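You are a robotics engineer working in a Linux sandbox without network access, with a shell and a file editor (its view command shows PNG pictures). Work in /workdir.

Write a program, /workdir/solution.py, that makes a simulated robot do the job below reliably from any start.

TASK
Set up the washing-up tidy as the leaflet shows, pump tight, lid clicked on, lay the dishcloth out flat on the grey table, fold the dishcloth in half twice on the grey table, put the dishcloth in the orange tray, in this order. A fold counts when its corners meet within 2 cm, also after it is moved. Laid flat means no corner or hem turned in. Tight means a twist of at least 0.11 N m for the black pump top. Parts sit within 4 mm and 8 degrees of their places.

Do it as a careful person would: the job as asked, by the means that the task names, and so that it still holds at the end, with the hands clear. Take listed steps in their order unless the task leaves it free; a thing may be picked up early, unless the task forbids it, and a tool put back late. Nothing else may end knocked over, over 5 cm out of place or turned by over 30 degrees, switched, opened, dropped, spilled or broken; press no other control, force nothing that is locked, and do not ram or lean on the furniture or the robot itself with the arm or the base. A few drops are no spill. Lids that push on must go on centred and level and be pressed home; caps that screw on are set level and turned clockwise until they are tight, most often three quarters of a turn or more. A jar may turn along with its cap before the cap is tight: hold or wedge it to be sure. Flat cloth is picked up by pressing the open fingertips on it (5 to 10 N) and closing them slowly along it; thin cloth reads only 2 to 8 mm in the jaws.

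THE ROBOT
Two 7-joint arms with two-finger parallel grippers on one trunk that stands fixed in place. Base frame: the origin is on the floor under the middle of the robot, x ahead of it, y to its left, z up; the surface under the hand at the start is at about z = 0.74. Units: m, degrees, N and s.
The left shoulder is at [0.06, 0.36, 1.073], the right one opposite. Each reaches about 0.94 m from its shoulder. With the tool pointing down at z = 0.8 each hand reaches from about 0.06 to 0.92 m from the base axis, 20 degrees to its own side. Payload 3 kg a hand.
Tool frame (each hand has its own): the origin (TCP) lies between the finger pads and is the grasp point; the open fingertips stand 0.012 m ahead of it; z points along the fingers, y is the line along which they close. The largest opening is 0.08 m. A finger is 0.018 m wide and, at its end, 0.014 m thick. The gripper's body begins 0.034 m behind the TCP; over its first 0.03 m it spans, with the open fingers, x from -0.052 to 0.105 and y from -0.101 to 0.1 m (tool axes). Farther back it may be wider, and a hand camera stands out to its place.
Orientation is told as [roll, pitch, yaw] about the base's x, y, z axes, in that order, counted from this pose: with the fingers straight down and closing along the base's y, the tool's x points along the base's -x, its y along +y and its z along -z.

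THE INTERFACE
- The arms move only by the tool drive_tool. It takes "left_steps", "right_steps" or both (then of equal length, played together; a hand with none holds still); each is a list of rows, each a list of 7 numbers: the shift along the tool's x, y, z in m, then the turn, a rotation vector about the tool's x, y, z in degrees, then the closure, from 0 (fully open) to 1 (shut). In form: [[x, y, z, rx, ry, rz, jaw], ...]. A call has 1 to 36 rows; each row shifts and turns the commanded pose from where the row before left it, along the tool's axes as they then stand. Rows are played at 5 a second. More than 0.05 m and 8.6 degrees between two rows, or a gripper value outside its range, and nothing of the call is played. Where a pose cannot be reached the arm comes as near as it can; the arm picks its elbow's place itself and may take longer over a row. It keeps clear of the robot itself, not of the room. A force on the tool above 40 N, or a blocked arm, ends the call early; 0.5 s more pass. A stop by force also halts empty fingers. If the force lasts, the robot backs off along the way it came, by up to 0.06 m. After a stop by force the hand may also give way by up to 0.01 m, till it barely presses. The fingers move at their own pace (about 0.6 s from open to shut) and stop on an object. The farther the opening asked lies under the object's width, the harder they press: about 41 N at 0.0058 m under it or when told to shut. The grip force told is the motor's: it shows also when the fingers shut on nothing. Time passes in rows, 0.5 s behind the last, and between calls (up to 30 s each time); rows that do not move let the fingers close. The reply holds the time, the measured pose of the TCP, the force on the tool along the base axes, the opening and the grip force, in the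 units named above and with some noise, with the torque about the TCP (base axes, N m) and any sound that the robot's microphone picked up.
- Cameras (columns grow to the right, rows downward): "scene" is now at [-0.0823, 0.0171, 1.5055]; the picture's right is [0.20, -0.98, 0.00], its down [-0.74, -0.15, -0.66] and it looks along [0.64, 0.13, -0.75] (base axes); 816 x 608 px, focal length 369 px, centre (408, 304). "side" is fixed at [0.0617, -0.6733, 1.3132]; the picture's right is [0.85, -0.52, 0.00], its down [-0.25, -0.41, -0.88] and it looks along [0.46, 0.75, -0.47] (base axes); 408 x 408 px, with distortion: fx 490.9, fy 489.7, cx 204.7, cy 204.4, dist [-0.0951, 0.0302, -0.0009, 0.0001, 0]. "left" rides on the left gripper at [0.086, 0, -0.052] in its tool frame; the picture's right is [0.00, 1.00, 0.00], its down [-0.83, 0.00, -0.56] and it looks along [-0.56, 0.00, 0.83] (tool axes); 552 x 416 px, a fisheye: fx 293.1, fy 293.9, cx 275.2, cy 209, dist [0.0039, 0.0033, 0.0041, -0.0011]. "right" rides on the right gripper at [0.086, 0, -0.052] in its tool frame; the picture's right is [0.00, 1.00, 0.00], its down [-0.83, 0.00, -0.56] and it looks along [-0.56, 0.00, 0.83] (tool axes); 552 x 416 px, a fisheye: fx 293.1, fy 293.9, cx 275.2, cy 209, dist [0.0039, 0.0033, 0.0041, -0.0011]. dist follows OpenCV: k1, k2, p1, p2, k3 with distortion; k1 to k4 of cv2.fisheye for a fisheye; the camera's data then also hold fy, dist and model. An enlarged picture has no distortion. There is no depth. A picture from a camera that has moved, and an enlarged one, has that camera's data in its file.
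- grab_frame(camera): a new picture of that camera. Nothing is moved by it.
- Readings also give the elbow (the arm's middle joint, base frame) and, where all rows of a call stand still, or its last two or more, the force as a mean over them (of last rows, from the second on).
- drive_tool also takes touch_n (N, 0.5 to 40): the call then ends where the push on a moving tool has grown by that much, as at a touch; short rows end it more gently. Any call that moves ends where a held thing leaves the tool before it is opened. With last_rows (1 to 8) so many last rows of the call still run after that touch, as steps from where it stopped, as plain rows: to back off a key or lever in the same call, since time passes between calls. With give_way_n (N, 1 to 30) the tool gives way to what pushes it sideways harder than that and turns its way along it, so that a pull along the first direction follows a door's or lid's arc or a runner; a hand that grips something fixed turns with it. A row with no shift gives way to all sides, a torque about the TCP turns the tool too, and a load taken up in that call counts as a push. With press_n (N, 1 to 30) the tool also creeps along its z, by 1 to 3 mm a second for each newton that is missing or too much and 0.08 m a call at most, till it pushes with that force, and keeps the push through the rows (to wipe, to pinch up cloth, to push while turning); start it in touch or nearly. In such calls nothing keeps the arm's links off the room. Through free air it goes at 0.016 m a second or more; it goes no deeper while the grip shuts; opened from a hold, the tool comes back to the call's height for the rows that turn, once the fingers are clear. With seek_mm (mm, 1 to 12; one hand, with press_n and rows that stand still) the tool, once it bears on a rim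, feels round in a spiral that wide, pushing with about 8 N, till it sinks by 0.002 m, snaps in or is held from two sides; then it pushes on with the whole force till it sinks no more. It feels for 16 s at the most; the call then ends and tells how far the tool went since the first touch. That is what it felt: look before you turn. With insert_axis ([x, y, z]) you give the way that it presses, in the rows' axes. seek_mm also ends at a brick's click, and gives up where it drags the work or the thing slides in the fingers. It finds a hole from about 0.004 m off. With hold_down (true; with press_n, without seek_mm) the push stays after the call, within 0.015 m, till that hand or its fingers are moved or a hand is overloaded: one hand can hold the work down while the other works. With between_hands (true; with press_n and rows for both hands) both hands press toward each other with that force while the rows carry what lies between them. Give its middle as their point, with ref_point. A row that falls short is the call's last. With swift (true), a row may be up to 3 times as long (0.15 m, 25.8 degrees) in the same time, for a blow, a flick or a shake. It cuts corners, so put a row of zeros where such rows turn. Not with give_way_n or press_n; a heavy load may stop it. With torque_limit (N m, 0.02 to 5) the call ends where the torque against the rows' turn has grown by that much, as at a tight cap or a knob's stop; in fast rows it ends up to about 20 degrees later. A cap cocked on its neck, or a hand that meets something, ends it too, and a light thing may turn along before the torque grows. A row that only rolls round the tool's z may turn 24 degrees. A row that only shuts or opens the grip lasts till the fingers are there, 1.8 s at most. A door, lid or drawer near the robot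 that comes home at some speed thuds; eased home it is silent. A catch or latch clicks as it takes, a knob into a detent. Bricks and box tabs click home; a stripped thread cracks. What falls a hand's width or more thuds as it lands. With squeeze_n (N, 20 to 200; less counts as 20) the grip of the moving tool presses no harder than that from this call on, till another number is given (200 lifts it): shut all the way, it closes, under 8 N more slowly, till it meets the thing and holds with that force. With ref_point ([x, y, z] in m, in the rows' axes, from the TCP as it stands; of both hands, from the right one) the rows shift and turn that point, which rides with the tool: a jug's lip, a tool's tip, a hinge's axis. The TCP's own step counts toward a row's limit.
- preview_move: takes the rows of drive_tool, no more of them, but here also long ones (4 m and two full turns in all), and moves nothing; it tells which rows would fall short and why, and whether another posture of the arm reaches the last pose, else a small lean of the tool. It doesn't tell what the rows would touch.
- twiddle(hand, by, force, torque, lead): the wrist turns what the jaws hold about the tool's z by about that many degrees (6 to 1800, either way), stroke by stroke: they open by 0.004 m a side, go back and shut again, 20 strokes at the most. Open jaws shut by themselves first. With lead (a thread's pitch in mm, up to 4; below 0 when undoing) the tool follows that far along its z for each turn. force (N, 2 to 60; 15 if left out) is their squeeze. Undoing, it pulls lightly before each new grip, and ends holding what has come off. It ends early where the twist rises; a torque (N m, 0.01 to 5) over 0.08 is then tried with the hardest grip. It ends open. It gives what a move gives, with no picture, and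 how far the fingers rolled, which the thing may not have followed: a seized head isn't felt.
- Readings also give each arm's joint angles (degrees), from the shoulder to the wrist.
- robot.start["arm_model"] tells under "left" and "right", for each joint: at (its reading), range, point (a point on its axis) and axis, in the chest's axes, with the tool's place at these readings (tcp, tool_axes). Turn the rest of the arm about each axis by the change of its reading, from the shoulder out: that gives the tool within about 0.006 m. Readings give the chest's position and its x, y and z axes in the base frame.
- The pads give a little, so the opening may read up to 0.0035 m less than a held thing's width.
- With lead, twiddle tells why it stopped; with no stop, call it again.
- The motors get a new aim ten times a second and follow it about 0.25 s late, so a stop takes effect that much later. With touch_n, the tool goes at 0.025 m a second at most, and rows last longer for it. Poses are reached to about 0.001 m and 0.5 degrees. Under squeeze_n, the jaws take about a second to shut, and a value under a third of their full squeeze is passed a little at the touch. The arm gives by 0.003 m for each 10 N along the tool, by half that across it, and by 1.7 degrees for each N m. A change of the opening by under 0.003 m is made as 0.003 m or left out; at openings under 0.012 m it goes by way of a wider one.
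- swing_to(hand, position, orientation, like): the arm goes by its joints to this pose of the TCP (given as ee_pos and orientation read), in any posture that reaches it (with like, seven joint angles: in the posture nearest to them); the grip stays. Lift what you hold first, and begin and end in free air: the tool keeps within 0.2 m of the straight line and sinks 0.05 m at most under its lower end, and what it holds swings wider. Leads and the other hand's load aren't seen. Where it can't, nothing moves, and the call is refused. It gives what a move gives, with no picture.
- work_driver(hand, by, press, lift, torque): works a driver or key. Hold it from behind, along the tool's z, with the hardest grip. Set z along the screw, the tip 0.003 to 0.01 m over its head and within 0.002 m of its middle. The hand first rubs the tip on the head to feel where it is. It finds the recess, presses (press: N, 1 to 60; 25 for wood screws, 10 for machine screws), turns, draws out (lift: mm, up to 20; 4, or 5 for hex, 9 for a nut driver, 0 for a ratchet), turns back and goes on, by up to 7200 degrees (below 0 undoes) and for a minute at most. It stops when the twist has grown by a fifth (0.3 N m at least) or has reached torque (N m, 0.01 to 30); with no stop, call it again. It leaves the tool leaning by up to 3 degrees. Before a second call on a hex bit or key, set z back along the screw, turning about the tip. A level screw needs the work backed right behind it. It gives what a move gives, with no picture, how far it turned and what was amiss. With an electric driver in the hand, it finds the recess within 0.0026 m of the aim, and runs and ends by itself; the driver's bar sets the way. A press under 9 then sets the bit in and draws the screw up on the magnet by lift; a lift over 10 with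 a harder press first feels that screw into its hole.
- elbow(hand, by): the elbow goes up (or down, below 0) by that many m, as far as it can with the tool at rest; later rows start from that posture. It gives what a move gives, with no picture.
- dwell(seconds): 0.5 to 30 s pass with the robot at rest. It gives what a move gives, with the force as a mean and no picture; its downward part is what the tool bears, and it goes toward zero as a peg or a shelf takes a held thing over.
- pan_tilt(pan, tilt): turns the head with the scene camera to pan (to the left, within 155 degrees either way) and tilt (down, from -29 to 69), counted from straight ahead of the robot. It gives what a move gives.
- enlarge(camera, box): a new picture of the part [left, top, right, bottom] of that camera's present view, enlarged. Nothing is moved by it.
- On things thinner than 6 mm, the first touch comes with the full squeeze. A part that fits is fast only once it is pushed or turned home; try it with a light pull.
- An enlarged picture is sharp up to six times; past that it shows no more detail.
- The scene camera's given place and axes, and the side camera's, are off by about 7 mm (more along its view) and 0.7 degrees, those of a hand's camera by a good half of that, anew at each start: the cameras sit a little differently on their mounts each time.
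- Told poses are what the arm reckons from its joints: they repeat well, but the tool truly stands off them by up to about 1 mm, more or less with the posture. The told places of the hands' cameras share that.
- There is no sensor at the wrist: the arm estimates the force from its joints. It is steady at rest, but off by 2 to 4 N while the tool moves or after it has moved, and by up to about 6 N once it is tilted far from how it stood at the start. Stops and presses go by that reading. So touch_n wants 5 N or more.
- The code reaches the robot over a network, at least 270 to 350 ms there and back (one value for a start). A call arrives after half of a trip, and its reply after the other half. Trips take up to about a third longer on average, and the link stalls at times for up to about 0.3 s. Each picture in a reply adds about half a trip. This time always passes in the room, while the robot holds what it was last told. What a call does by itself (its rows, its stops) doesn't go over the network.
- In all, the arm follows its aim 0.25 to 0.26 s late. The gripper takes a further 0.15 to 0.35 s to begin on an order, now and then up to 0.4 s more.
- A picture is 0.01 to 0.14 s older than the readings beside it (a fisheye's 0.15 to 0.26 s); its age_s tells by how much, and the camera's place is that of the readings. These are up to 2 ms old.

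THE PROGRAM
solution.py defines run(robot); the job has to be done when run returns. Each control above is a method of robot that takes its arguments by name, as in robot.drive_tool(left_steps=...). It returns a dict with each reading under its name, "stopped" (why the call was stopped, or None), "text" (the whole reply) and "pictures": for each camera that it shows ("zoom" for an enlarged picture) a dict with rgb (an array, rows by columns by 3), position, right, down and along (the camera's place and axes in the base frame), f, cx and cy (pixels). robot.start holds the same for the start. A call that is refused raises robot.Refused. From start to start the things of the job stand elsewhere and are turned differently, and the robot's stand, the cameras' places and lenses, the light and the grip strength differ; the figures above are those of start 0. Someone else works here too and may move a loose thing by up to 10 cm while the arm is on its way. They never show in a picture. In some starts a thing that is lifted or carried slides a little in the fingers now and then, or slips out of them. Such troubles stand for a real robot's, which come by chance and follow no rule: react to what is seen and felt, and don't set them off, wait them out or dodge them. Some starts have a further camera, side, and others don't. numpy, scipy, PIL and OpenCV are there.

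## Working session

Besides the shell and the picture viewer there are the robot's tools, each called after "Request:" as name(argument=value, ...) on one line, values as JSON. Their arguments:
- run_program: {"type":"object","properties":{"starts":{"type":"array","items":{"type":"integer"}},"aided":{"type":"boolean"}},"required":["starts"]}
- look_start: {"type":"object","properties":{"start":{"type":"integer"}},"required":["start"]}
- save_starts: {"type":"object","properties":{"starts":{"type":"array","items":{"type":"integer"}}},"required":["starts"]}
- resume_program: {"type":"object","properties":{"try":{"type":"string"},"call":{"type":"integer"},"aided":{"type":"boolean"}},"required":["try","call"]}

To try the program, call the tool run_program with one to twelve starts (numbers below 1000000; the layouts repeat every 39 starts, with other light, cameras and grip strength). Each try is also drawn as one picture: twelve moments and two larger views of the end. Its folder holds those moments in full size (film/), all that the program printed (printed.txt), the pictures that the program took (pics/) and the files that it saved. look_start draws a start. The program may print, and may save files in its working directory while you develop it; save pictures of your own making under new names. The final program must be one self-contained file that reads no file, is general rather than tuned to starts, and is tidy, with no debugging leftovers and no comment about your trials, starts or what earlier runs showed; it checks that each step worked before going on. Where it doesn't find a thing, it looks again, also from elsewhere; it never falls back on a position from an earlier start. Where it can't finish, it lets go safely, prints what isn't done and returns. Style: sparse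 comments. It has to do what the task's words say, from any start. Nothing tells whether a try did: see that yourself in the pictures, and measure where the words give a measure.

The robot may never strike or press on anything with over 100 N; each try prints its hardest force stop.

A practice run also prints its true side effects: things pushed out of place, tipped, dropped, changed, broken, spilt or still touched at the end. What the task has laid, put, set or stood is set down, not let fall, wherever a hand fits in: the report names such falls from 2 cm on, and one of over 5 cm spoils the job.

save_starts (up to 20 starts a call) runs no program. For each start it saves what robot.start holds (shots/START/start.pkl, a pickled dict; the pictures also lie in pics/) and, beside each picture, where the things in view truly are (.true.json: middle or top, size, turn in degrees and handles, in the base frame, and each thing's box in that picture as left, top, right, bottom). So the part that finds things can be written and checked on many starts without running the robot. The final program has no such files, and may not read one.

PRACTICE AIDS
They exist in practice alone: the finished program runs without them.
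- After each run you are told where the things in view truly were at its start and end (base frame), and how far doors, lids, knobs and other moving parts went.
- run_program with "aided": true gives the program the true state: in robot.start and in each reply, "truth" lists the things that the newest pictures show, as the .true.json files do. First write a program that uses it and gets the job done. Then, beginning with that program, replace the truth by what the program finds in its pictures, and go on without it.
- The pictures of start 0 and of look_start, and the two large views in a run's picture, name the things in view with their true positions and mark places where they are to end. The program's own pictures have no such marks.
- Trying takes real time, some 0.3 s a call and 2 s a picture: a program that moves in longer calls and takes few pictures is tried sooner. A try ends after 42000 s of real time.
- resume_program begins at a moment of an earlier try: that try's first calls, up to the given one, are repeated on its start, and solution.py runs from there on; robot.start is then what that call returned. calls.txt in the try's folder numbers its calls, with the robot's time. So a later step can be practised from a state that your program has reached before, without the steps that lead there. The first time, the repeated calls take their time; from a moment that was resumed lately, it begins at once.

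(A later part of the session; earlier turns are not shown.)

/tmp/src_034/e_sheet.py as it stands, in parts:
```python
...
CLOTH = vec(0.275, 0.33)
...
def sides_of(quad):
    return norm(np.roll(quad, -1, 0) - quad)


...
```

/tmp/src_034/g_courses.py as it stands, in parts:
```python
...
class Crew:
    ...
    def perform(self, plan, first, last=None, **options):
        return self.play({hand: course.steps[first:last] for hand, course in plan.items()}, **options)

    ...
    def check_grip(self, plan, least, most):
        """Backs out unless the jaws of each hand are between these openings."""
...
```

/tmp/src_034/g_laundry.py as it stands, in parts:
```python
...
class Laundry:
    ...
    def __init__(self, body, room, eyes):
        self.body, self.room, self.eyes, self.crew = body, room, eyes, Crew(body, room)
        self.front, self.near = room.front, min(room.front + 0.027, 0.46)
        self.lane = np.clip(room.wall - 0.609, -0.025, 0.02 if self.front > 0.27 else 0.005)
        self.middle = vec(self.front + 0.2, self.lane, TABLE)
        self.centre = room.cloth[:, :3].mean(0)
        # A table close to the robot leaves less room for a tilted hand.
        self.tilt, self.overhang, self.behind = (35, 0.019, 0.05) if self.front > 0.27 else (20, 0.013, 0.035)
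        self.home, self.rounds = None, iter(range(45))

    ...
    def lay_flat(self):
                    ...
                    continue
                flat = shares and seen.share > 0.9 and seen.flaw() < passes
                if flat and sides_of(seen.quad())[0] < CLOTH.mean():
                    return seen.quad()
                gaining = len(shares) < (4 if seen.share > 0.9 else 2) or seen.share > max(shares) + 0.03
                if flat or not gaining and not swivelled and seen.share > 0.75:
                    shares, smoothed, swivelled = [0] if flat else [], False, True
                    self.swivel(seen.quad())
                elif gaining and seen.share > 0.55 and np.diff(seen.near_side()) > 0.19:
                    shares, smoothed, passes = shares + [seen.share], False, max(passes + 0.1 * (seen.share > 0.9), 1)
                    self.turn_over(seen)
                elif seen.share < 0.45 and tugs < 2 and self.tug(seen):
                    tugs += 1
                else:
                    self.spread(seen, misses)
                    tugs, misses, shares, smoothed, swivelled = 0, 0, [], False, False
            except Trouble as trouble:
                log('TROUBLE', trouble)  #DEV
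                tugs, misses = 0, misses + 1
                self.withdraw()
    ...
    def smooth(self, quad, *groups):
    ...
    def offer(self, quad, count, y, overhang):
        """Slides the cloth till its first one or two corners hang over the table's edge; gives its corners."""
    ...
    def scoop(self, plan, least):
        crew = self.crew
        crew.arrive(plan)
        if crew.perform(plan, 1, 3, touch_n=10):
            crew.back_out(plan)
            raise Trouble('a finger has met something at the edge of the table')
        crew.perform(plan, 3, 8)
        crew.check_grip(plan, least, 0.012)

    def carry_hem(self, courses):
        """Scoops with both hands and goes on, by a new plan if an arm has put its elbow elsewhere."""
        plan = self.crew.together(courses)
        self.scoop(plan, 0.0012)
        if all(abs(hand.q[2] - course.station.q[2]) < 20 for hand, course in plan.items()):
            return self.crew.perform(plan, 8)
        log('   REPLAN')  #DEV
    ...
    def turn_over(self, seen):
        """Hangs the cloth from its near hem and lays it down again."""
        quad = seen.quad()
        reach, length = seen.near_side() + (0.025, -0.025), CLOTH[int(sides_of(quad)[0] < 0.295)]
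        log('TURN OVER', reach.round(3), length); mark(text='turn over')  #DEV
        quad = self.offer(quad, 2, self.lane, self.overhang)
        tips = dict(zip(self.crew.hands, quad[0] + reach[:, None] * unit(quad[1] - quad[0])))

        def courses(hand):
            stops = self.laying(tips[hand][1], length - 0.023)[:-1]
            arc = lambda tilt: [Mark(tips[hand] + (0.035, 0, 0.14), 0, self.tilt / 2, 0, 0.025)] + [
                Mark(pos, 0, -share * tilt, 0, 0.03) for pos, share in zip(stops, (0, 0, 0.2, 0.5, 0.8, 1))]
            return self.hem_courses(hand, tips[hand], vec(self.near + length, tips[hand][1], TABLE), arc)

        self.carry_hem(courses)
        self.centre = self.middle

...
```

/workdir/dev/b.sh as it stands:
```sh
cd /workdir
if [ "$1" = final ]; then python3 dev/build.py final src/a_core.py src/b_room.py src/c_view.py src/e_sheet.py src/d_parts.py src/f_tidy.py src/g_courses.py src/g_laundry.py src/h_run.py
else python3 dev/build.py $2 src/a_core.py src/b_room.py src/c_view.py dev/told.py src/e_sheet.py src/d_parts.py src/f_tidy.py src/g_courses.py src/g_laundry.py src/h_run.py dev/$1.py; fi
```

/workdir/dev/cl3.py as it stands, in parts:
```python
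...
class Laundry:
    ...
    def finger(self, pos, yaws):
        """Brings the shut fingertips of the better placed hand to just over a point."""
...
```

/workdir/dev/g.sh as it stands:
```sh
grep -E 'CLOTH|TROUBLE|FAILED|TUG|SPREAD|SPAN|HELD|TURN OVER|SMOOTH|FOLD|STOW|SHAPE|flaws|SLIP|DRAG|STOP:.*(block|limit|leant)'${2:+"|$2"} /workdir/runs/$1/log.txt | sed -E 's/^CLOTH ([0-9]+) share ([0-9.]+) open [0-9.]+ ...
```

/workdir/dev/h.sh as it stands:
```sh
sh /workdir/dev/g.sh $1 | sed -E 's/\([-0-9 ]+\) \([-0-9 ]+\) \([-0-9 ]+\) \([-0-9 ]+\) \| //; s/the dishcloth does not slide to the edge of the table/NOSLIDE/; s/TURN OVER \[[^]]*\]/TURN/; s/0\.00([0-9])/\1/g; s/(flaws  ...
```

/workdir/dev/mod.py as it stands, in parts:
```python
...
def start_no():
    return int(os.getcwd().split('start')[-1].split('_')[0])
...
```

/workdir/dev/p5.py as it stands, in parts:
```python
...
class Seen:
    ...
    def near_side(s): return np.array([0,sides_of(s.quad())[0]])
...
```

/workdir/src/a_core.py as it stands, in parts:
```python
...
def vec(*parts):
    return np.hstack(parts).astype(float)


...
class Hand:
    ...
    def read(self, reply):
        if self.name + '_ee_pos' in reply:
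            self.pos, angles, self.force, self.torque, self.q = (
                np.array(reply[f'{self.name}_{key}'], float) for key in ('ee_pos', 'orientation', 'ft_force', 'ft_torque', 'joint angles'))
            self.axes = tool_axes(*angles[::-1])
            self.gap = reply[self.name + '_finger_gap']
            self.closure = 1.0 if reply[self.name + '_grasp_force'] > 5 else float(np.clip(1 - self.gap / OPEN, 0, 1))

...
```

View /tmp/a.png

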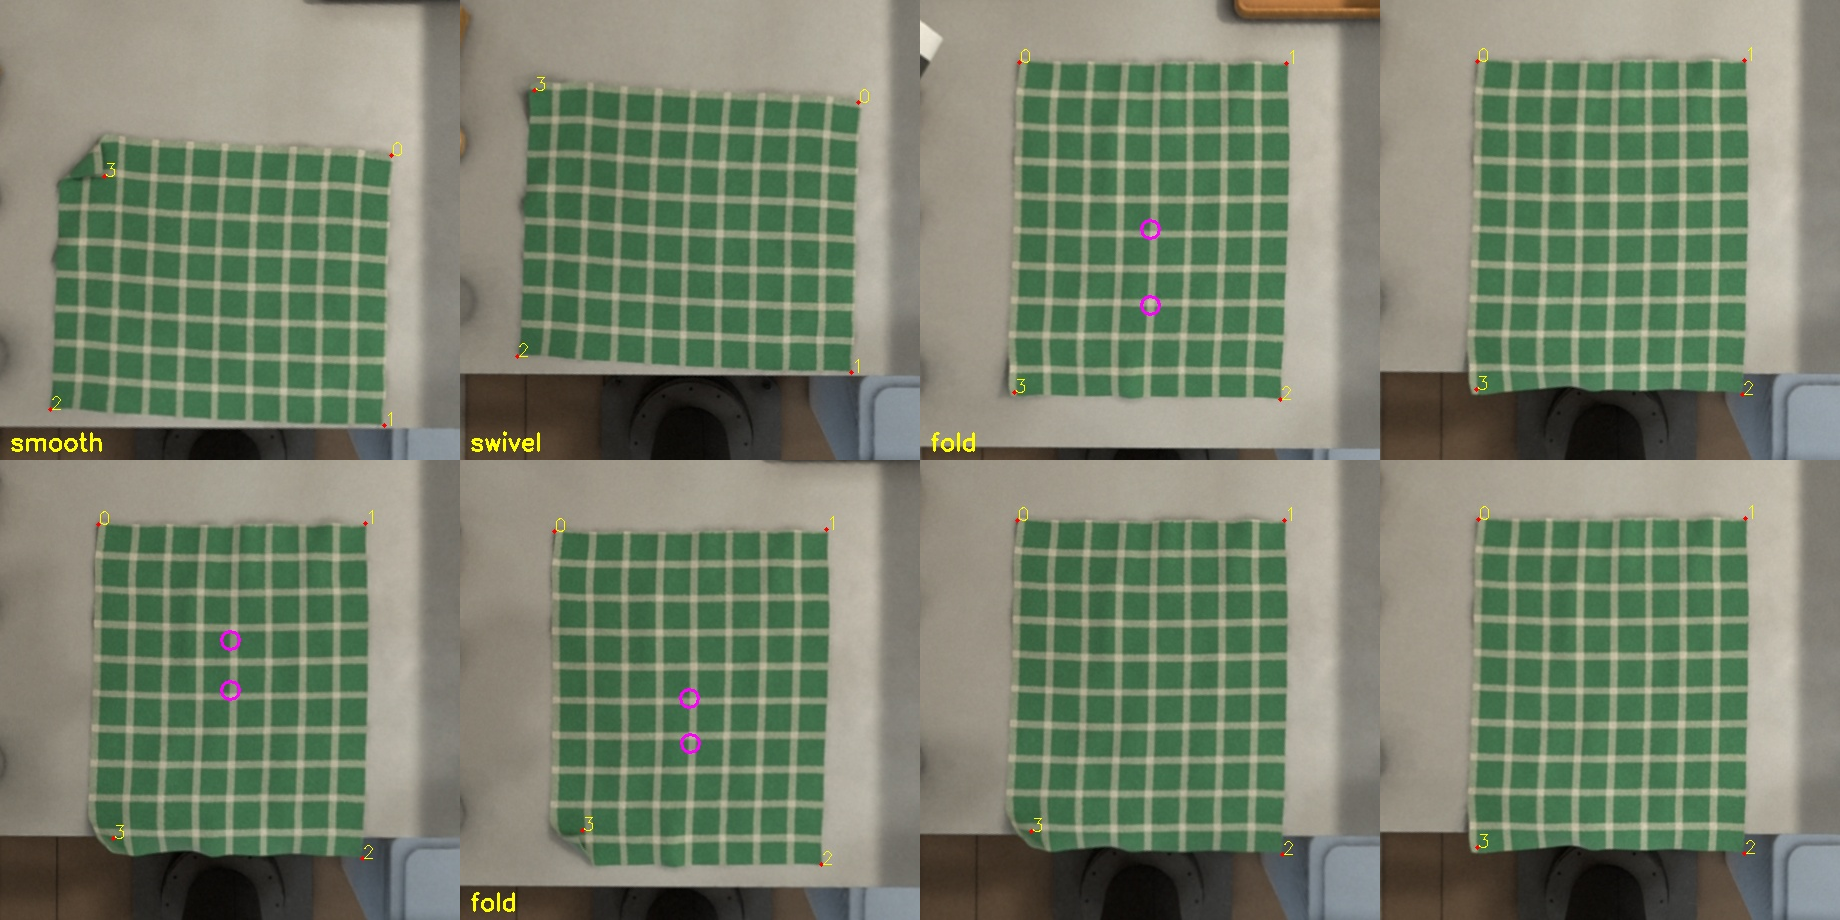

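```bash
cd /workdir; python3 - <<'E'
def sub(f, a, b):
    s=open(f).read(); assert s.count(a)==1,(f,a,s.count(a)); open(f,'w').write(s.replace(a,b))
f='src/g_laundry.py'
sub(f,"self.home, self.rounds = None, iter(range(45))","self.home, self.rounds, self.fumbles = None, iter(range(45)), 0")
sub(f,'''        crew.perform(plan, 3, 8)
        crew.check_grip(plan, least, 0.012)
''','''        crew.perform(plan, 3, 8)
        self.fumbles += 1
        crew.check_grip(plan, least, 0.012)
        self.fumbles = 0

    def half_span(self, hem):
        """Half the distance between the grips on a hem; they move inward after a miss, as a curled corner slips off the finger."""
        return max(hem / 2 - 0.025 - 0.02 * min(self.fumbles, 2), 0.065)
''')
sub(f,'''        reach, length = seen.near_side() + (0.025, -0.025), CLOTH[int(sides_of(quad)[0] < 0.295)]
''','''        ends, length = seen.near_side(), CLOTH[int(sides_of(quad)[0] < 0.295)]
        reach = ends.mean() + vec(-1, 1) * self.half_span(ends[1] - ends[0])
''')
sub(f,'''        quad = self.offer(quad, 2, self.lane, self.overhang)
        near, far, half = quad[:2], quad[:1:-1], max(sides_of(quad)[0] / 2 - 0.025, 0.065)
        allowance, layers, loose = (vec(0.004, 0.001, 0), 2, (2, 3)) if half > 0.09 else (vec(0, 0.004, 0), 4, (3,))
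''','''        allowance, layers, loose = (vec(0.004, 0.001, 0), 2, (2, 3)) if sides_of(quad)[0] > 0.22 else (vec(0, 0.004, 0), 4, (3,))
        if start_no() % 2 and layers == 2 and 1000 <= start_no() < 1500: self.fumbles += 1  #DEV
        if self.fumbles and layers == 2:
            self.smooth(quad, (0, 1))
        quad = self.offer(quad, 2, self.lane, self.overhang)
        near, far, half = quad[:2], quad[:1:-1], self.half_span(sides_of(quad)[0])
''')
sub(f,'''                elif gaining and seen.share > 0.55 and np.diff(seen.near_side()) > 0.19:
                    shares, smoothed, passes = shares + [seen.share], False, max(passes + 0.1 * (seen.share > 0.9), 1)
                    self.turn_over(seen)
''','''                elif gaining and misses < 3 and seen.share > 0.55 and np.diff(seen.near_side()) > 0.19:
                    smoothed = False
                    self.turn_over(seen)
                    misses, shares, passes = 0, shares + [seen.share], max(passes + 0.1 * (seen.share > 0.9), 1)
''')
E
sh dev/b.sh r_mix mod; sh dev/b.sh r_mix; cd dev; timeout 500 python3 p5.py 2>&1 | tail -8; cat s2.py
```

```text
import re,glob,sys,numpy as np
np.set_printoptions(suppress=True,linewidth=200)
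for f in sorted(glob.glob('/workdir/runs/0[23][0-9]_start*/log.txt')):
    if f.split('/')[3][:3] not in sys.argv[1:]: continue
    prev=None; out=[]; held=False; kind=None
    for l in open(f):
        if l.startswith(('FOLD','STOW')): kind=l[:4]; held=False
        if l.startswith(('TROUBLE','TURN','SPREAD')): kind=None
        if 'PLAN both' in l: plan=re.findall(r'\), (\d+)\)',l)
        if 'HELD' in l: held=True
        if l.startswith('CLOTH'):
            C=np.array([list(map(float,g.split())) for g in re.findall(r'\(([-\d ]+)\)',l)])
            if kind=='FOLD' and held:
                o=np.argsort(prev[:,0]); near,far=o[:2],o[2:]
                if np.ptp(prev[:,1])>100:
                    near=near[np.argsort(-prev[near,1])]; far=far[np.argsort(-prev[far,1])]
                    out.append('F1 L%s R%s t%s'%((C[near[0]]-C[far[0]]).astype(int),(C[near[1]]-C[far[1]]).astype(int),','.join(plan)))
                else: out.append('F2 %s t%s max %.0f'%((C[near].mean(0)-C[far].mean(0)).round().astype(int),','.join(plan),np.linalg.norm(C[:,None]-C,axis=-1).max()))
                kind=None
            prev=C
    if out: print(f.split('/')[3],re.sub(' +',' ',' | '.join(out)))
```

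Request:
run_program(starts=[1053,1054,1055,1056,1057,1058,1059,1060,1061,1062,1063,1064], aided=true)

```text
start 1053: the program ran to its end; ended at 560 s after 206 calls; force stops 0; side effects: none; picture: runs/035_start1053/film.png
truly, at the start (base frame, m): tidy base middle [0.737, 0.398, 0.751], turned 91.0 degrees; brown soap bottle middle [0.527, 0.503, 0.789], turned 24.0 degrees; brush dish middle [0.478, 0.295, 0.754], turned 95.0 degrees; steel tin middle [0.61, 0.525, 0.777], turned -11.0 degrees; round pot brush middle [0.485, 0.383, 0.772], turned 107.0 degrees; black pump top middle [0.606, 0.327, 0.754], turned -64.0 degrees; wooden tin lid middle [0.639, 0.242, 0.748], turned -25.0 degrees; dishcloth middle [0.654, 0.066, 0.756], its own corners [[0.624, 0.073, 0.741], [0.607, 0.003, 0.748], [0.685, -0.021, 0.741], [0.691, 0.191, 0.741]], 28% lying open; grey table top [0.748, 0.14, 0.74], turned -90.0 degrees; tray top [0.556, -0.181, 0.744], turned -96.0 degrees; orange tray middle [0.556, -0.181, 0.751], turned -96.0 degrees; pump block middle [0.589, 0.421, 0.768], turned -72.0 degrees
truly, at the end (base frame, m): tidy base middle [0.737, 0.398, 0.751], turned 91.0 degrees; brown soap bottle middle [0.527, 0.503, 0.789], turned 24.0 degrees; brush dish middle [0.478, 0.295, 0.754], turned 95.0 degrees; steel tin middle [0.61, 0.525, 0.777], turned -11.0 degrees; round pot brush middle [0.485, 0.383, 0.772], turned 107.0 degrees; black pump top middle [0.606, 0.327, 0.754], turned -64.0 degrees; wooden tin lid middle [0.639, 0.242, 0.748], turned -25.0 degrees; dishcloth middle [0.546, -0.17, 0.748], its own corners [[0.468, -0.102, 0.75], [0.472, -0.095, 0.745], [0.474, -0.099, 0.747], [0.476, -0.096, 0.749]], 26%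 lying open; grey table top [0.748, 0.14, 0.74], turned -90.0 degrees; tray top [0.554, -0.179, 0.744], turned -96.0 degrees; pump block middle [0.589, 0.421, 0.768], turned -72.0 degrees
The tidy is set up and the folded dishcloth is in the tray.
corners apart 10 mm, open 0.26

start 1054: the program ran to its end; ended at 516 s after 186 calls; force stops 0; side effects: none; picture: runs/035_start1054/film.png
truly, at the start (base frame, m): tidy base middle [0.639, 0.334, 0.751], turned -78.0 degrees; brown soap bottle middle [0.508, 0.442, 0.789], turned -70.0 degrees; brush dish middle [0.359, 0.332, 0.754], turned -24.0 degrees; steel tin middle [0.584, 0.497, 0.777], turned -160.0 degrees; round pot brush middle [0.335, 0.472, 0.772], turned 103.0 degrees; black pump top middle [0.469, 0.185, 0.754], turned 125.0 degrees; wooden tin lid middle [0.37, 0.124, 0.748], turned 59.0 degrees; dishcloth middle [0.548, 0.036, 0.758], its own corners [[0.511, 0.053, 0.741], [0.495, -0.03, 0.761], [0.538, -0.049, 0.741], [0.661, 0.138, 0.741]], 30% lying open; grey table top [0.648, 0.09, 0.74], turned -90.0 degrees; tray top [0.573, -0.156, 0.744], turned -101.0 degrees; pump block middle [0.507, 0.358, 0.768], turned -121.0 degrees; orange tray middle [0.573, -0.156, 0.751], turned -101.0 degrees
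truly, at the end (base frame, m): tidy base middle [0.639, 0.334, 0.751], turned -78.0 degrees; brown soap bottle middle [0.508, 0.442, 0.789], turned -70.0 degrees; brush dish middle [0.359, 0.332, 0.754], turned -24.0 degrees; steel tin middle [0.584, 0.497, 0.777], turned -160.0 degrees; round pot brush middle [0.335, 0.472, 0.772], turned 103.0 degrees; black pump top middle [0.469, 0.185, 0.754], turned 125.0 degrees; wooden tin lid middle [0.37, 0.124, 0.748], turned 58.0 degrees; dishcloth middle [0.569, -0.148, 0.749], its own corners [[0.484, -0.087, 0.745], [0.5, -0.071, 0.745], [0.497, -0.076, 0.747], [0.503, -0.069, 0.752]], 27% lying open; grey table top [0.648, 0.09, 0.74], turned -90.0 degrees; tray top [0.572, -0.155, 0.744], turned -101.0 degrees; pump block middle [0.507, 0.358, 0.768], turned -121.0 degrees; drip stand insert middle [0.774, -0.635, 0.937], turned -90.0 degrees; drip stand middle [0.779, -0.635, 0.926], turned -90.0 degrees
The tidy is set up and the folded dishcloth is in the tray.
corners apart 27 mm, open 0.27

start 1055: the program ran to its end; ended at 564 s after 201 calls; force stops 0; side effects: none; picture: runs/035_start1055/film.png
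truly, at the start (base frame, m): tidy base middle [0.664, 0.339, 0.751], turned -96.0 degrees; brown soap bottle middle [0.444, 0.458, 0.789], turned 160.0 degrees; brush dish middle [0.369, 0.359, 0.754], turned -142.0 degrees; steel tin middle [0.556, 0.473, 0.777], turned -24.0 degrees; round pot brush middle [0.386, 0.166, 0.772], turned -106.0 degrees; black pump top middle [0.487, 0.263, 0.754], turned -42.0 degrees; wooden tin lid middle [0.338, 0.253, 0.748], turned -122.0 degrees; dishcloth middle [0.565, 0.037, 0.757], its own corners [[0.536, 0.033, 0.741], [0.512, -0.031, 0.762], [0.579, -0.066, 0.741], [0.676, 0.149, 0.741]], 35% lying open; grey table top [0.648, 0.09, 0.74], turned -90.0 degrees; tray top [0.625, -0.177, 0.744], turned -104.0 degrees; orange tray middle [0.625, -0.177, 0.751], turned -104.0 degrees; pump block middle [0.536, 0.373, 0.768], turned -77.0 degrees
truly, at the end (base frame, m): tidy base middle [0.664, 0.339, 0.751], turned -96.0 degrees; brown soap bottle middle [0.444, 0.458, 0.789], turned 160.0 degrees; brush dish middle [0.369, 0.359, 0.754], turned -142.0 degrees; steel tin middle [0.556, 0.473, 0.777], turned -24.0 degrees; round pot brush middle [0.386, 0.166, 0.772], turned -106.0 degrees; black pump top middle [0.487, 0.263, 0.754], turned -42.0 degrees; wooden tin lid middle [0.338, 0.253, 0.748], turned -122.0 degrees; dishcloth middle [0.614, -0.167, 0.748], its own corners [[0.547, -0.088, 0.754], [0.562, -0.098, 0.745], [0.55, -0.085, 0.748], [0.552, -0.085, 0.75]], 26% lying open; grey table top [0.648, 0.09, 0.74], turned -90.0 degrees; tray top [0.623, -0.18, 0.744], turned -105.0 degrees; pump block middle [0.536, 0.373, 0.768], turned -77.0 degrees; drip stand insert middle [0.774, -0.635, 0.937], turned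 -90.0 degrees; drip stand middle [0.779, -0.635, 0.926], turned -90.0 degrees
The tidy is set up and the folded dishcloth is in the tray.
corners apart 20 mm, open 0.26

start 1056: the program ran to its end; ended at 1707 s after 679 calls; force stops 0; side effects: none; picture: runs/035_start1056/film.png
truly, at the start (base frame, m): tidy base middle [0.598, 0.44, 0.751], turned -4.0 degrees; brown soap bottle middle [0.401, 0.389, 0.789], turned -25.0 degrees; brush dish middle [0.36, 0.129, 0.754], turned 49.0 degrees; steel tin middle [0.612, 0.201, 0.777], turned -81.0 degrees; round pot brush middle [0.424, 0.495, 0.772], turned -159.0 degrees; black pump top middle [0.602, 0.292, 0.754], turned -131.0 degrees; wooden tin lid middle [0.448, 0.202, 0.748], turned 20.0 degrees; dishcloth middle [0.54, 0.022, 0.759], its own corners [[0.514, 0.025, 0.741], [0.48, -0.049, 0.75], [0.543, -0.064, 0.743], [0.619, 0.145, 0.741]], 29% lying open; grey table top [0.648, 0.09, 0.74], turned -90.0 degrees; tray top [0.506, -0.174, 0.744], turned -80.0 degrees; pump block middle [0.511, 0.35, 0.768], turned -91.0 degrees; orange tray middle [0.506, -0.174, 0.751], turned -80.0 degrees
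truly, at the end (base frame, m): tidy base middle [0.598, 0.44, 0.751], turned -4.0 degrees; brown soap bottle middle [0.401, 0.389, 0.789], turned -25.0 degrees; brush dish middle [0.314, 0.161, 0.754], turned 7.0 degrees; steel tin middle [0.686, 0.234, 0.777], turned -35.0 degrees; round pot brush middle [0.424, 0.495, 0.772], turned -159.0 degrees; black pump top middle [0.602, 0.292, 0.754], turned -131.0 degrees; wooden tin lid middle [0.47, 0.207, 0.748], turned 42.0 degrees; dishcloth middle [0.455, -0.005, 0.748], its own corners [[0.478, -0.064, 0.759], [0.595, 0.064, 0.752], [0.351, 0.152, 0.743], [0.297, -0.113, 0.75]], 63% lying open; grey table top [0.648, 0.09, 0.74], turned -90.0 degrees; tray top [0.506, -0.175, 0.744], turned -80.0 degrees; pump block middle [0.511, 0.35, 0.768], turned -91.0 degrees; drip stand insert middle [0.774, -0.635, 0.937], turned -90.0 degrees; drip stand middle [0.779, -0.635, 0.926], turned -90.0 degrees
Not done: laying out, folding and stowing the dishcloth; setting up the tidy (the dishcloth does not lie flat).
corners apart 347 mm, open 0.63

start 1057: the program ran to its end; ended at 579 s after 214 calls; force stops 0; side effects: none; picture: runs/035_start1057/film.png
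truly, at the start (base frame, m): tidy base middle [0.759, 0.449, 0.751], turned 121.0 degrees; brown soap bottle middle [0.608, 0.539, 0.789], turned -74.0 degrees; brush dish middle [0.462, 0.564, 0.754], turned -55.0 degrees; steel tin middle [0.585, 0.318, 0.777], turned -85.0 degrees; round pot brush middle [0.532, 0.446, 0.772], turned -2.0 degrees; black pump top middle [0.434, 0.436, 0.754], turned -164.0 degrees; wooden tin lid middle [0.506, 0.298, 0.748], turned -26.0 degrees; dishcloth middle [0.666, 0.116, 0.757], its own corners [[0.64, 0.136, 0.741], [0.625, 0.034, 0.764], [0.656, 0.018, 0.752], [0.768, 0.213, 0.741]], 30% lying open; grey table top [0.748, 0.19, 0.74], turned -90.0 degrees; tray top [0.574, -0.051, 0.744], turned -97.0 degrees; orange tray middle [0.574, -0.051, 0.751], turned -97.0 degrees; pump block middle [0.624, 0.462, 0.768], turned -72.0 degrees
truly, at the end (base frame, m): tidy base middle [0.759, 0.449, 0.751], turned 121.0 degrees; brown soap bottle middle [0.608, 0.539, 0.789], turned -74.0 degrees; brush dish middle [0.462, 0.564, 0.754], turned -55.0 degrees; steel tin middle [0.585, 0.318, 0.777], turned -85.0 degrees; round pot brush middle [0.532, 0.446, 0.772], turned -2.0 degrees; black pump top middle [0.434, 0.436, 0.754], turned -164.0 degrees; wooden tin lid middle [0.506, 0.298, 0.748], turned -26.0 degrees; dishcloth middle [0.566, -0.041, 0.748], its own corners [[0.489, 0.029, 0.749], [0.493, 0.035, 0.745], [0.498, 0.032, 0.747], [0.492, 0.032, 0.748]], 26% lying open; grey table top [0.748, 0.19, 0.74], turned -90.0 degrees; tray top [0.573, -0.052, 0.744], turned -97.0 degrees; pump block middle [0.624, 0.462, 0.768], turned -72.0 degrees
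The tidy is set up and the folded dishcloth is in the tray.
corners apart 10 mm, open 0.26

start 1058: the program ran to its end; ended at 740 s after 263 calls; force stops 0; side effects: none; picture: runs/035_start1058/film.png
truly, at the start (base frame, m): tidy base middle [0.697, 0.333, 0.751], turned 71.0 degrees; brown soap bottle middle [0.64, 0.515, 0.789], turned -145.0 degrees; brush dish middle [0.395, 0.522, 0.754], turned 77.0 degrees; steel tin middle [0.413, 0.235, 0.777], turned -12.0 degrees; round pot brush middle [0.429, 0.337, 0.772], turned 83.0 degrees; black pump top middle [0.511, 0.507, 0.754], turned 51.0 degrees; wooden tin lid middle [0.572, 0.243, 0.748], turned 114.0 degrees; dishcloth middle [0.655, 0.064, 0.758], its own corners [[0.624, 0.071, 0.741], [0.581, 0.01, 0.746], [0.639, -0.007, 0.75], [0.664, 0.117, 0.759]], 25% lying open; grey table top [0.698, 0.14, 0.74], turned -90.0 degrees; tray top [0.642, -0.128, 0.744], turned -72.0 degrees; pump block middle [0.552, 0.363, 0.768], turned -121.0 degrees; orange tray middle [0.642, -0.128, 0.751], turned -72.0 degrees
truly, at the end (base frame, m): tidy base middle [0.697, 0.333, 0.751], turned 71.0 degrees; brown soap bottle middle [0.64, 0.515, 0.789], turned -145.0 degrees; brush dish middle [0.395, 0.522, 0.754], turned 77.0 degrees; steel tin middle [0.413, 0.235, 0.777], turned -12.0 degrees; round pot brush middle [0.429, 0.337, 0.772], turned 83.0 degrees; black pump top middle [0.511, 0.507, 0.754], turned 51.0 degrees; wooden tin lid middle [0.572, 0.243, 0.748], turned 114.0 degrees; dishcloth middle [0.632, -0.124, 0.748], its own corners [[0.534, -0.095, 0.751], [0.535, -0.086, 0.747], [0.534, -0.088, 0.748], [0.537, -0.086, 0.749]], 26% lying open; grey table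 top [0.698, 0.14, 0.74], turned -90.0 degrees; tray top [0.643, -0.129, 0.744], turned -72.0 degrees; pump block middle [0.552, 0.363, 0.768], turned -121.0 degrees
The tidy is set up and the folded dishcloth is in the tray.
corners apart 10 mm, open 0.26

start 1059: the program ran to its end; ended at 1771 s after 624 calls; force stops 1, the hardest at 40 N; side effects: none; picture: runs/035_start1059/film.png
truly, at the start (base frame, m): tidy base middle [0.712, 0.293, 0.751], turned 89.0 degrees; brown soap bottle middle [0.718, 0.522, 0.789], turned 74.0 degrees; brush dish middle [0.611, 0.445, 0.754], turned 25.0 degrees; steel tin middle [0.447, 0.201, 0.777], turned -145.0 degrees; round pot brush middle [0.613, 0.197, 0.772], turned -21.0 degrees; black pump top middle [0.418, 0.46, 0.754], turned 96.0 degrees; wooden tin lid middle [0.605, 0.279, 0.748], turned -152.0 degrees; dishcloth middle [0.592, 0.032, 0.759], its own corners [[0.576, 0.046, 0.741], [0.543, -0.019, 0.768], [0.567, -0.038, 0.808], [0.712, 0.113, 0.745]], 21% lying open; grey table top [0.698, 0.09, 0.74], turned -90.0 degrees; tray top [0.551, -0.172, 0.744], turned -82.0 degrees; pump block middle [0.527, 0.359, 0.768], turned -111.0 degrees; orange tray middle [0.551, -0.172, 0.751], turned -82.0 degrees
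truly, at the end (base frame, m): tidy base middle [0.712, 0.293, 0.751], turned 89.0 degrees; brown soap bottle middle [0.718, 0.522, 0.789], turned 74.0 degrees; brush dish middle [0.611, 0.445, 0.754], turned 25.0 degrees; steel tin middle [0.447, 0.201, 0.777], turned -145.0 degrees; round pot brush middle [0.614, 0.199, 0.772], turned -20.0 degrees; black pump top middle [0.418, 0.46, 0.754], turned 96.0 degrees; wooden tin lid middle [0.605, 0.279, 0.748], turned -152.0 degrees; dishcloth middle [0.543, -0.168, 0.748], its own corners [[0.454, -0.113, 0.752], [0.458, -0.118, 0.755], [0.453, -0.123, 0.752], [0.452, -0.113, 0.745]], 26% lying open; grey table top [0.698, 0.09, 0.74], turned -90.0 degrees; tray top [0.551, -0.174, 0.744], turned -83.0 degrees; pump block middle [0.527, 0.359, 0.768], turned -111.0 degrees
The tidy is set up and the folded dishcloth is in the tray.
corners apart 13 mm, open 0.26

start 1060: the program ran to its end; ended at 1154 s after 427 calls; force stops 0; side effects: none; picture: runs/035_start1060/film.png
truly, at the start (base frame, m): tidy base middle [0.7, 0.364, 0.751], turned -75.0 degrees; brown soap bottle middle [0.577, 0.483, 0.789], turned 6.0 degrees; brush dish middle [0.472, 0.481, 0.754], turned -88.0 degrees; steel tin middle [0.418, 0.559, 0.777], turned -31.0 degrees; round pot brush middle [0.426, 0.353, 0.772], turned -134.0 degrees; black pump top middle [0.541, 0.243, 0.754], turned -145.0 degrees; wooden tin lid middle [0.389, 0.453, 0.748], turned -166.0 degrees; dishcloth middle [0.634, 0.075, 0.758], its own corners [[0.61, 0.084, 0.741], [0.593, 0.035, 0.759], [0.62, -0.007, 0.748], [0.717, 0.128, 0.741]], 26% lying open; grey table top [0.698, 0.14, 0.74], turned -90.0 degrees; tray top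 [0.586, -0.132, 0.744], turned -70.0 degrees; pump block middle [0.507, 0.406, 0.768], turned -107.0 degrees; orange tray middle [0.586, -0.132, 0.751], turned -70.0 degrees
truly, at the end (base frame, m): tidy base middle [0.7, 0.364, 0.751], turned -75.0 degrees; brown soap bottle middle [0.577, 0.483, 0.789], turned 6.0 degrees; brush dish middle [0.472, 0.481, 0.754], turned -88.0 degrees; steel tin middle [0.418, 0.559, 0.777], turned -31.0 degrees; round pot brush middle [0.426, 0.353, 0.772], turned -134.0 degrees; black pump top middle [0.541, 0.243, 0.754], turned -145.0 degrees; wooden tin lid middle [0.389, 0.453, 0.748], turned -166.0 degrees; dishcloth middle [0.576, -0.13, 0.748], its own corners [[0.482, -0.09, 0.748], [0.481, -0.09, 0.747], [0.48, -0.089, 0.745], [0.483, -0.099, 0.759]], 26% lying open; grey table top [0.698, 0.14, 0.74], turned -90.0 degrees; tray top [0.586, -0.133, 0.744], turned -70.0 degrees; pump block middle [0.507, 0.406, 0.768], turned -107.0 degrees
The tidy is set up and the folded dishcloth is in the tray.
corners apart 17 mm, open 0.26

start 1061: the program ran to its end; ended at 960 s after 375 calls; force stops 1, the hardest at 54 N; side effects: none; picture: runs/035_start1061/film.png
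truly, at the start (base frame, m): tidy base middle [0.582, 0.363, 0.751], turned -89.0 degrees; brown soap bottle middle [0.399, 0.317, 0.789], turned -4.0 degrees; brush dish middle [0.425, 0.515, 0.754], turned 67.0 degrees; steel tin middle [0.49, 0.336, 0.777], turned -170.0 degrees; round pot brush middle [0.52, 0.562, 0.772], turned -44.0 degrees; black pump top middle [0.376, 0.184, 0.754], turned -11.0 degrees; wooden tin lid middle [0.335, 0.511, 0.748], turned -103.0 degrees; dishcloth middle [0.504, 0.096, 0.755], its own corners [[0.478, 0.106, 0.741], [0.466, -0.003, 0.741], [0.48, 0.009, 0.744], [0.603, 0.208, 0.741]], 27% lying open; grey table top [0.598, 0.14, 0.74], turned -90.0 degrees; tray top [0.434, -0.174, 0.744], turned -92.0 degrees; pump block middle [0.481, 0.427, 0.768], turned -70.0 degrees; orange tray middle [0.434, -0.174, 0.751], turned -92.0 degrees; tidy leaflet middle [0.803, 0.337, 0.873], turned -86.0 degrees
truly, at the end (base frame, m): tidy base middle [0.582, 0.363, 0.751], turned -89.0 degrees; brown soap bottle middle [0.399, 0.317, 0.789], turned -4.0 degrees; brush dish middle [0.425, 0.515, 0.754], turned 67.0 degrees; steel tin middle [0.49, 0.336, 0.777], turned -170.0 degrees; round pot brush middle [0.52, 0.562, 0.772], turned -44.0 degrees; black pump top middle [0.362, 0.18, 0.761], turned -36.0 degrees; wooden tin lid middle [0.335, 0.511, 0.748], turned -103.0 degrees; dishcloth middle [0.428, -0.164, 0.748], its own corners [[0.349, -0.101, 0.747], [0.353, -0.097, 0.757], [0.341, -0.11, 0.753], [0.347, -0.099, 0.745]], 27% lying open; grey table top [0.598, 0.14, 0.74], turned -90.0 degrees; tray top [0.435, -0.174, 0.744], turned -92.0 degrees; pump block middle [0.481, 0.427, 0.768], turned -70.0 degrees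; drip stand insert middle [0.724, -0.585, 0.937], turned -90.0 degrees; drip stand middle [0.729, -0.585, 0.926], turned -90.0 degrees
The tidy is set up and the folded dishcloth is in the tray.
corners apart 18 mm, open 0.27

start 1062: the program ran to its end; ended at 631 s after 233 calls; force stops 0; side effects: none; picture: runs/035_start1062/film.png
truly, at the start (base frame, m): tidy base middle [0.793, 0.359, 0.751], turned 101.0 degrees; brown soap bottle middle [0.576, 0.505, 0.789], turned 75.0 degrees; brush dish middle [0.509, 0.406, 0.754], turned 81.0 degrees; steel tin middle [0.613, 0.214, 0.777], turned 105.0 degrees; round pot brush middle [0.501, 0.482, 0.772], turned 8.0 degrees; black pump top middle [0.703, 0.486, 0.761], turned 25.0 degrees; wooden tin lid middle [0.539, 0.315, 0.748], turned -16.0 degrees; dishcloth middle [0.678, -0.014, 0.757], its own corners [[0.653, -0.008, 0.741], [0.63, -0.069, 0.749], [0.662, -0.104, 0.741], [0.769, 0.093, 0.751]], 28% lying open; grey table top [0.748, 0.09, 0.74], turned -90.0 degrees; tray top [0.659, -0.226, 0.744], turned -87.0 degrees; pump block middle [0.61, 0.397, 0.768], turned -68.0 degrees; orange tray middle [0.659, -0.226, 0.751], turned -87.0 degrees
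truly, at the end (base frame, m): tidy base middle [0.793, 0.359, 0.751], turned 101.0 degrees; brown soap bottle middle [0.576, 0.505, 0.789], turned 75.0 degrees; brush dish middle [0.509, 0.406, 0.754], turned 81.0 degrees; steel tin middle [0.613, 0.214, 0.777], turned 105.0 degrees; round pot brush middle [0.501, 0.482, 0.772], turned 8.0 degrees; black pump top middle [0.703, 0.486, 0.761], turned 25.0 degrees; wooden tin lid middle [0.539, 0.315, 0.748], turned -16.0 degrees; dishcloth middle [0.648, -0.217, 0.748], its own corners [[0.561, -0.162, 0.75], [0.562, -0.158, 0.745], [0.563, -0.159, 0.747], [0.565, -0.157, 0.748]], 26% lying open; grey table top [0.748, 0.09, 0.74], turned -90.0 degrees; tray top [0.658, -0.225, 0.744], turned -87.0 degrees; pump block middle [0.61, 0.397, 0.768], turned -68.0 degrees
The tidy is set up and the folded dishcloth is in the tray.
corners apart 7 mm, open 0.26

start 1063: the program ran to its end; ended at 486 s after 186 calls; force stops 0; side effects: none; picture: runs/035_start1063/film.png
truly, at the start (base frame, m): tidy base middle [0.68, 0.413, 0.751], turned -90.0 degrees; brown soap bottle middle [0.567, 0.46, 0.789], turned 0.0 degrees; brush dish middle [0.511, 0.246, 0.754], turned -95.0 degrees; steel tin middle [0.5, 0.352, 0.777], turned -94.0 degrees; round pot brush middle [0.474, 0.457, 0.772], turned -112.0 degrees; black pump top middle [0.57, 0.336, 0.791], turned -66.0 degrees; wooden tin lid middle [0.333, 0.266, 0.748], turned -1.0 degrees; dishcloth middle [0.57, 0.122, 0.756], its own corners [[0.524, 0.119, 0.741], [0.516, 0.036, 0.773], [0.576, 0.04, 0.741], [0.58, 0.194, 0.751]], 30% lying open; grey table top [0.648, 0.14, 0.74], turned -90.0 degrees; tray top [0.569, -0.138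, 0.744], turned -90.0 degrees; pump block middle [0.578, 0.339, 0.768], turned -66.0 degrees; orange tray middle [0.569, -0.138, 0.751], turned -90.0 degrees
truly, at the end (base frame, m): tidy base middle [0.68, 0.413, 0.751], turned -90.0 degrees; brown soap bottle middle [0.567, 0.46, 0.789], turned 0.0 degrees; brush dish middle [0.511, 0.246, 0.754], turned -95.0 degrees; steel tin middle [0.5, 0.352, 0.777], turned -94.0 degrees; round pot brush middle [0.474, 0.457, 0.772], turned -112.0 degrees; black pump top middle [0.57, 0.336, 0.791], turned -66.0 degrees; wooden tin lid middle [0.333, 0.266, 0.748], turned -1.0 degrees; dishcloth middle [0.561, -0.13, 0.749], its own corners [[0.477, -0.073, 0.756], [0.482, -0.074, 0.745], [0.479, -0.069, 0.756], [0.494, -0.06, 0.758]], 26% lying open; grey table top [0.648, 0.14, 0.74], turned -90.0 degrees; tray top [0.568, -0.139, 0.744], turned -90.0 degrees; pump block middle [0.578, 0.339, 0.768], turned -66.0 degrees; drip stand insert middle [0.774, -0.585, 0.937], turned -90.0 degrees; drip stand middle [0.779, -0.585, 0.926], turned -90.0 degrees
The tidy is set up and the folded dishcloth is in the tray.
corners apart 23 mm, open 0.26

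start 1064: the program ran to its end; ended at 505 s after 185 calls; force stops 0; side effects: none; picture: runs/035_start1064/film.png
truly, at the start (base frame, m): tidy base middle [0.609, 0.369, 0.751], turned -91.0 degrees; brown soap bottle middle [0.507, 0.394, 0.789], turned -85.0 degrees; brush dish middle [0.416, 0.358, 0.754], turned -128.0 degrees; steel tin middle [0.421, 0.494, 0.777], turned 167.0 degrees; round pot brush middle [0.406, 0.275, 0.772], turned -96.0 degrees; black pump top middle [0.715, 0.353, 0.754], turned -38.0 degrees; wooden tin lid middle [0.334, 0.202, 0.748], turned -119.0 degrees; dishcloth middle [0.558, 0.041, 0.758], its own corners [[0.535, 0.049, 0.741], [0.5, 0.018, 0.761], [0.539, -0.05, 0.741], [0.661, 0.136, 0.741]], 29% lying open; grey table top [0.648, 0.09, 0.74], turned -90.0 degrees; tray top [0.512, -0.226, 0.744], turned -94.0 degrees; pump block middle [0.523, 0.269, 0.768], turned -87.0 degrees; orange tray middle [0.512, -0.226, 0.751], turned -94.0 degrees; tidy leaflet middle [0.871, 0.299, 0.873], turned -90.0 degrees
truly, at the end (base frame, m): tidy base middle [0.609, 0.369, 0.751], turned -91.0 degrees; brown soap bottle middle [0.507, 0.394, 0.789], turned -85.0 degrees; brush dish middle [0.416, 0.358, 0.754], turned -128.0 degrees; steel tin middle [0.421, 0.494, 0.777], turned 167.0 degrees; round pot brush middle [0.406, 0.275, 0.772], turned -96.0 degrees; black pump top middle [0.715, 0.353, 0.754], turned -38.0 degrees; wooden tin lid middle [0.334, 0.202, 0.748], turned -119.0 degrees; dishcloth middle [0.502, -0.219, 0.748], its own corners [[0.423, -0.153, 0.75], [0.438, -0.159, 0.745], [0.429, -0.147, 0.749], [0.427, -0.146, 0.75]], 26% lying open; grey table top [0.648, 0.09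, 0.74], turned -90.0 degrees; tray top [0.511, -0.227, 0.744], turned -94.0 degrees; pump block middle [0.523, 0.269, 0.768], turned -87.0 degrees; drip stand insert middle [0.774, -0.635, 0.937], turned -90.0 degrees; drip stand middle [0.779, -0.635, 0.926], turned -90.0 degrees
The tidy is set up and the folded dishcloth is in the tray.
corners apart 18 mm, open 0.26
```

```bash
cd /workdir; python3 dev/s2.py 035; for n in 1053 1054 1055 1057 1058 1059 1060 1061 1062 1063 1064; do echo -n "$n: "; grep -A400 "^FOLD" runs/035_start$n/log.txt | grep "^CLOTH\|^FOLD\|^STOW\|TROUBLE\|SLIP" | sed -E 's/CLOTH.*max ([0-9]+).*/\1/' | tr '\n' ' '; echo; done
```

```text
035_start1053 F1 L[-4 2 3] R[-2 4 2] t25,25 | F2 [1 0 2] t25,25 max 9
035_start1054 F1 L[-13 9 -4] R[1 6 4] t25,25 | F2 [0 4 2] t12,25 max 25
035_start1055 F1 L[-2 -3 4] R[1 0 2] t25,25 | F2 [ 0 -2 4] t12,25 max 7
035_start1056 F1 L[1 1 2] R[-1 0 2] t12,25 | F2 [ 2 -1 6] t12,25 max 9
035_start1057 F1 L[-2 0 2] R[-6 2 2] t25,25 | F2 [0 2 2] t25,25 max 7
035_start1058 F1 L[-3 4 0] R[1 1 6] t25,25 | F2 [-1 0 3] t25,25 max 10
035_start1059 F1 L[-1 -3 2] R[-1 1 8] t25,25 | F2 [-2 7 4] t25,25 max 11 | F1 L[-2 1 1] R[1 1 7] t25,25 | F2 [-6 0 4] t25,25 max 10
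035_start1060 F1 L[ 0 -6 6] R[-2 5 2] t25,25 | F2 [-2 0 7] t25,25 max 15
035_start1061 F1 L[-7 2 0] R[-7 5 0] t25,25 | F2 [-3 -4 9] t0,25 max 17
035_start1062 F1 L[-2 -1 2] R[-1 1 2] t25,25 | F2 [ 1 -1 2] t25,25 max 6
035_start1063 F1 L[-13 2 5] R[-5 1 2] t25,25 | F2 [ 3 -14 6] t12,25 max 28
035_start1064 F1 L[-2 0 2] R[-1 -1 4] t25,25 | F2 [-2 1 4] t12,25 max 7
1053: FOLD 431 276 FOLD 276 9 STOW 9 10 
1054: FOLD 432 282 FOLD 282 25 STOW 24 27 
1055: FOLD 431 275 FOLD 273 7 STOW 11 20 
1057: FOLD 432 274 FOLD 275 7 STOW 8 10 
1058: FOLD 432 277 FOLD 277 10 STOW 15 10 
1059: FOLD 432 277 FOLD 276 11 STOW TROUBLE neither hand can do that 11 STOW TROUBLE neither hand can do that 11 STOW TROUBLE neither hand can do that 11 TROUBLE the dishcloth cannot be gripped 11 11    SLIP 131 139 142 TROUBLE the two grips are too close along the cloth 136 TROUBLE the two grips are too close along the cloth 118 117 TROUBLE the two grips are too close along the cloth 114 TROUBLE the two grips are too close along the cloth 139 146 142 194 249 235 TROUBLE the two grips are too close along the cloth 241 241 244 TROUBLE the grip has missed 245 248 FOLD 428 272 FOLD 275 10 STOW 18 13 
1060: FOLD 431 277 FOLD 273 15 STOW 20 17 
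1061: FOLD 428 275 FOLD 277 17 STOW 17 18 
1062: FOLD 434 275 FOLD 273 6 STOW 10 7 
1063: FOLD 432 276 FOLD 277 28 STOW 28 23 
1064: FOLD 433 277 FOLD 277 7 STOW 9 18 
```

```bash
cd /workdir; sh dev/h.sh 035_start1056 | cut -c1-150
```

```text
(+3) C3 0.30 h72 82 65 222 159 TUG 0.17 0.25 
C4 0.35 h63 82 109 254 168 SPREAD away [0.14, 0.11] nip 0 HELD [49, 36] SPAN 0.210 24 36 
C5 0.92 h33 255 326 270 306 TURN 0.33 
C6 0.97 h15 276 331 269 323 !! the hands cannot do that together 
(+1) C8 0.98 h14 270 330 273 329 SMOOTH 
C9 0.99 h16 273 335 274 330 TURN 0.33 
C10 0.98 h16 276 334 272 325 HELD [2, 2] 
C11 1.01 h28 273 333 271 330 SMOOTH 
(+1) C13 1.01 h35 275 334 253 325 flaws [-0.21 0.88 1.18 1.83 0.89 0.61 0.56] TURN 0.33 
C14 1.01 h19 273 334 276 330 !! there is no free way for the right arm 
(+1) C16 1.01 h13 274 332 274 332 SMOOTH 
C17 1.01 h8 274 332 276 334 flaws [-0.27 0.72 0.78 0.71 0.85 0.62 0.54] FOLD 
C18 1.01 h17 273 333 277 329 HELD [19, 19] SMOOTH 
C19 0.51 h8 274 2 275 2 SHAPE [278 167 274 167.] errors [ 4 -1 -0 -1.] FOLD 
C20 0.51 h8 270 2 272 4 HELD [27, 26] SMOOTH 
C21 0.27 h15 7 2 7 7 SHAPE [172 137 170 140.] errors [5 1 3 2.] STOW 
C22 0.25 h37 12 10 5 8 !! neither hand can do that 
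(+1) C24 0.26 h19 8 3 4 7 STOW 
C25 0.26 h32 20 10 8 9 !! neither hand can do that 
(+1) C27 0.27 h18 6 1 5 8 STOW 
C28 0.26 h30 17 10 7 8 !! neither hand can do that 
(+1) C30 0.27 h18 6 2 3 7 !! the dishcloth cannot be gripped 
(+2) C33 0.26 h18 7 2 3 9 SPREAD away [0.10, 0.08] nip 0 HELD [44, 56] !! the two grips are too close along the cloth 
C34 0.24 h42 59 2 58 15 TUG 0.27 0.09 
C35 0.24 h42 60 2 58 14 TUG 0.26 0.09 
C36 0.24 h42 59 2 57 14 SPREAD toward [0.20, 0.08] nip 1 HELD [22, 27] SPAN 0.278 22 26 
C37 0.33 h23 222 19 243 11 TUG 0.19 0.08 
C38 0.33 h23 222 18 243 12 TUG 0.17 0.08 
(+1) C40 0.34 h23 220 19 244 11 TUG 0.15 0.08 
C41 0.34 h23 221 20 245 12 TUG 0.14 0.08 
C42 0.34 h23 219 20 244 12 TUG 0.14 0.08 
C43 0.34 h24 221 19 246 11 TUG 0.15 0.08 
(+1) C45 0.34 h23 222 21 247 12 TUG 0.14 0.08 
C46 0.34 h23 222 20 247 12 TUG 0.14 0.08 SPREAD away [0.14, 0.08] nip 0 HELD [19, 27] !! the two grips are too close along the cloth 
C47 0.33 h23 210 22 226 13 TUG 0.19 0.31 
C48 0.34 h24 232 22 246 14 TUG 0.16 0.22 
(+1) C50 0.35 h24 234 17 250 17 TUG 0.20 0.13 
C51 0.36 h24 237 16 253 17 TUG 0.19 0.13 SPREAD away [0.19, 0.13] nip 0 HELD [41, 53] SLIP SPAN 0.196 0.0 44 
C52 0.24 h33 59 21 66 40 TUG 0.33 0.35 
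C53 0.25 h31 63 18 68 39 TUG 0.31 0.27 
(+1) C55 0.28 h30 102 13 106 40 TUG 0.19 0.15 
C56 0.28 h28 103 12 106 40 TUG 0.16 0.15 
(+1) C58 0.28 h29 100 14 106 39 TUG 0.12 0.15 
C59 0.29 h28 102 14 111 40 TUG 0.15 0.14 
C60 0.29 h27 101 14 112 40 SPREAD away [0.13, 0.14] nip 0 HELD [41, 27] SPAN 0.288 36 27 
C61 0.33 h51 243 118 245 21 TUG 0.34 0.18 SPREAD away [0.34, 0.18] nip 0 HELD [61, 32] SPAN 0.239 43 32 
(+1) C63 0.56 h35 273 160 209 118 SPREAD away [0.10, 0.09] nip 0 HELD [26, 0.0] !! the grip has missed 
C64 0.53 h33 261 157 211 111 SPREAD toward [0.13, 0.33] nip 1 HELD [31, 49] SPAN 0.226 26 2 !! the dishcloth does not lie flat 
C65 0.90 h39 245 264 272 280 !! the dishcloth does not lie flat FAILED the dishcloth does not lie flat 
```

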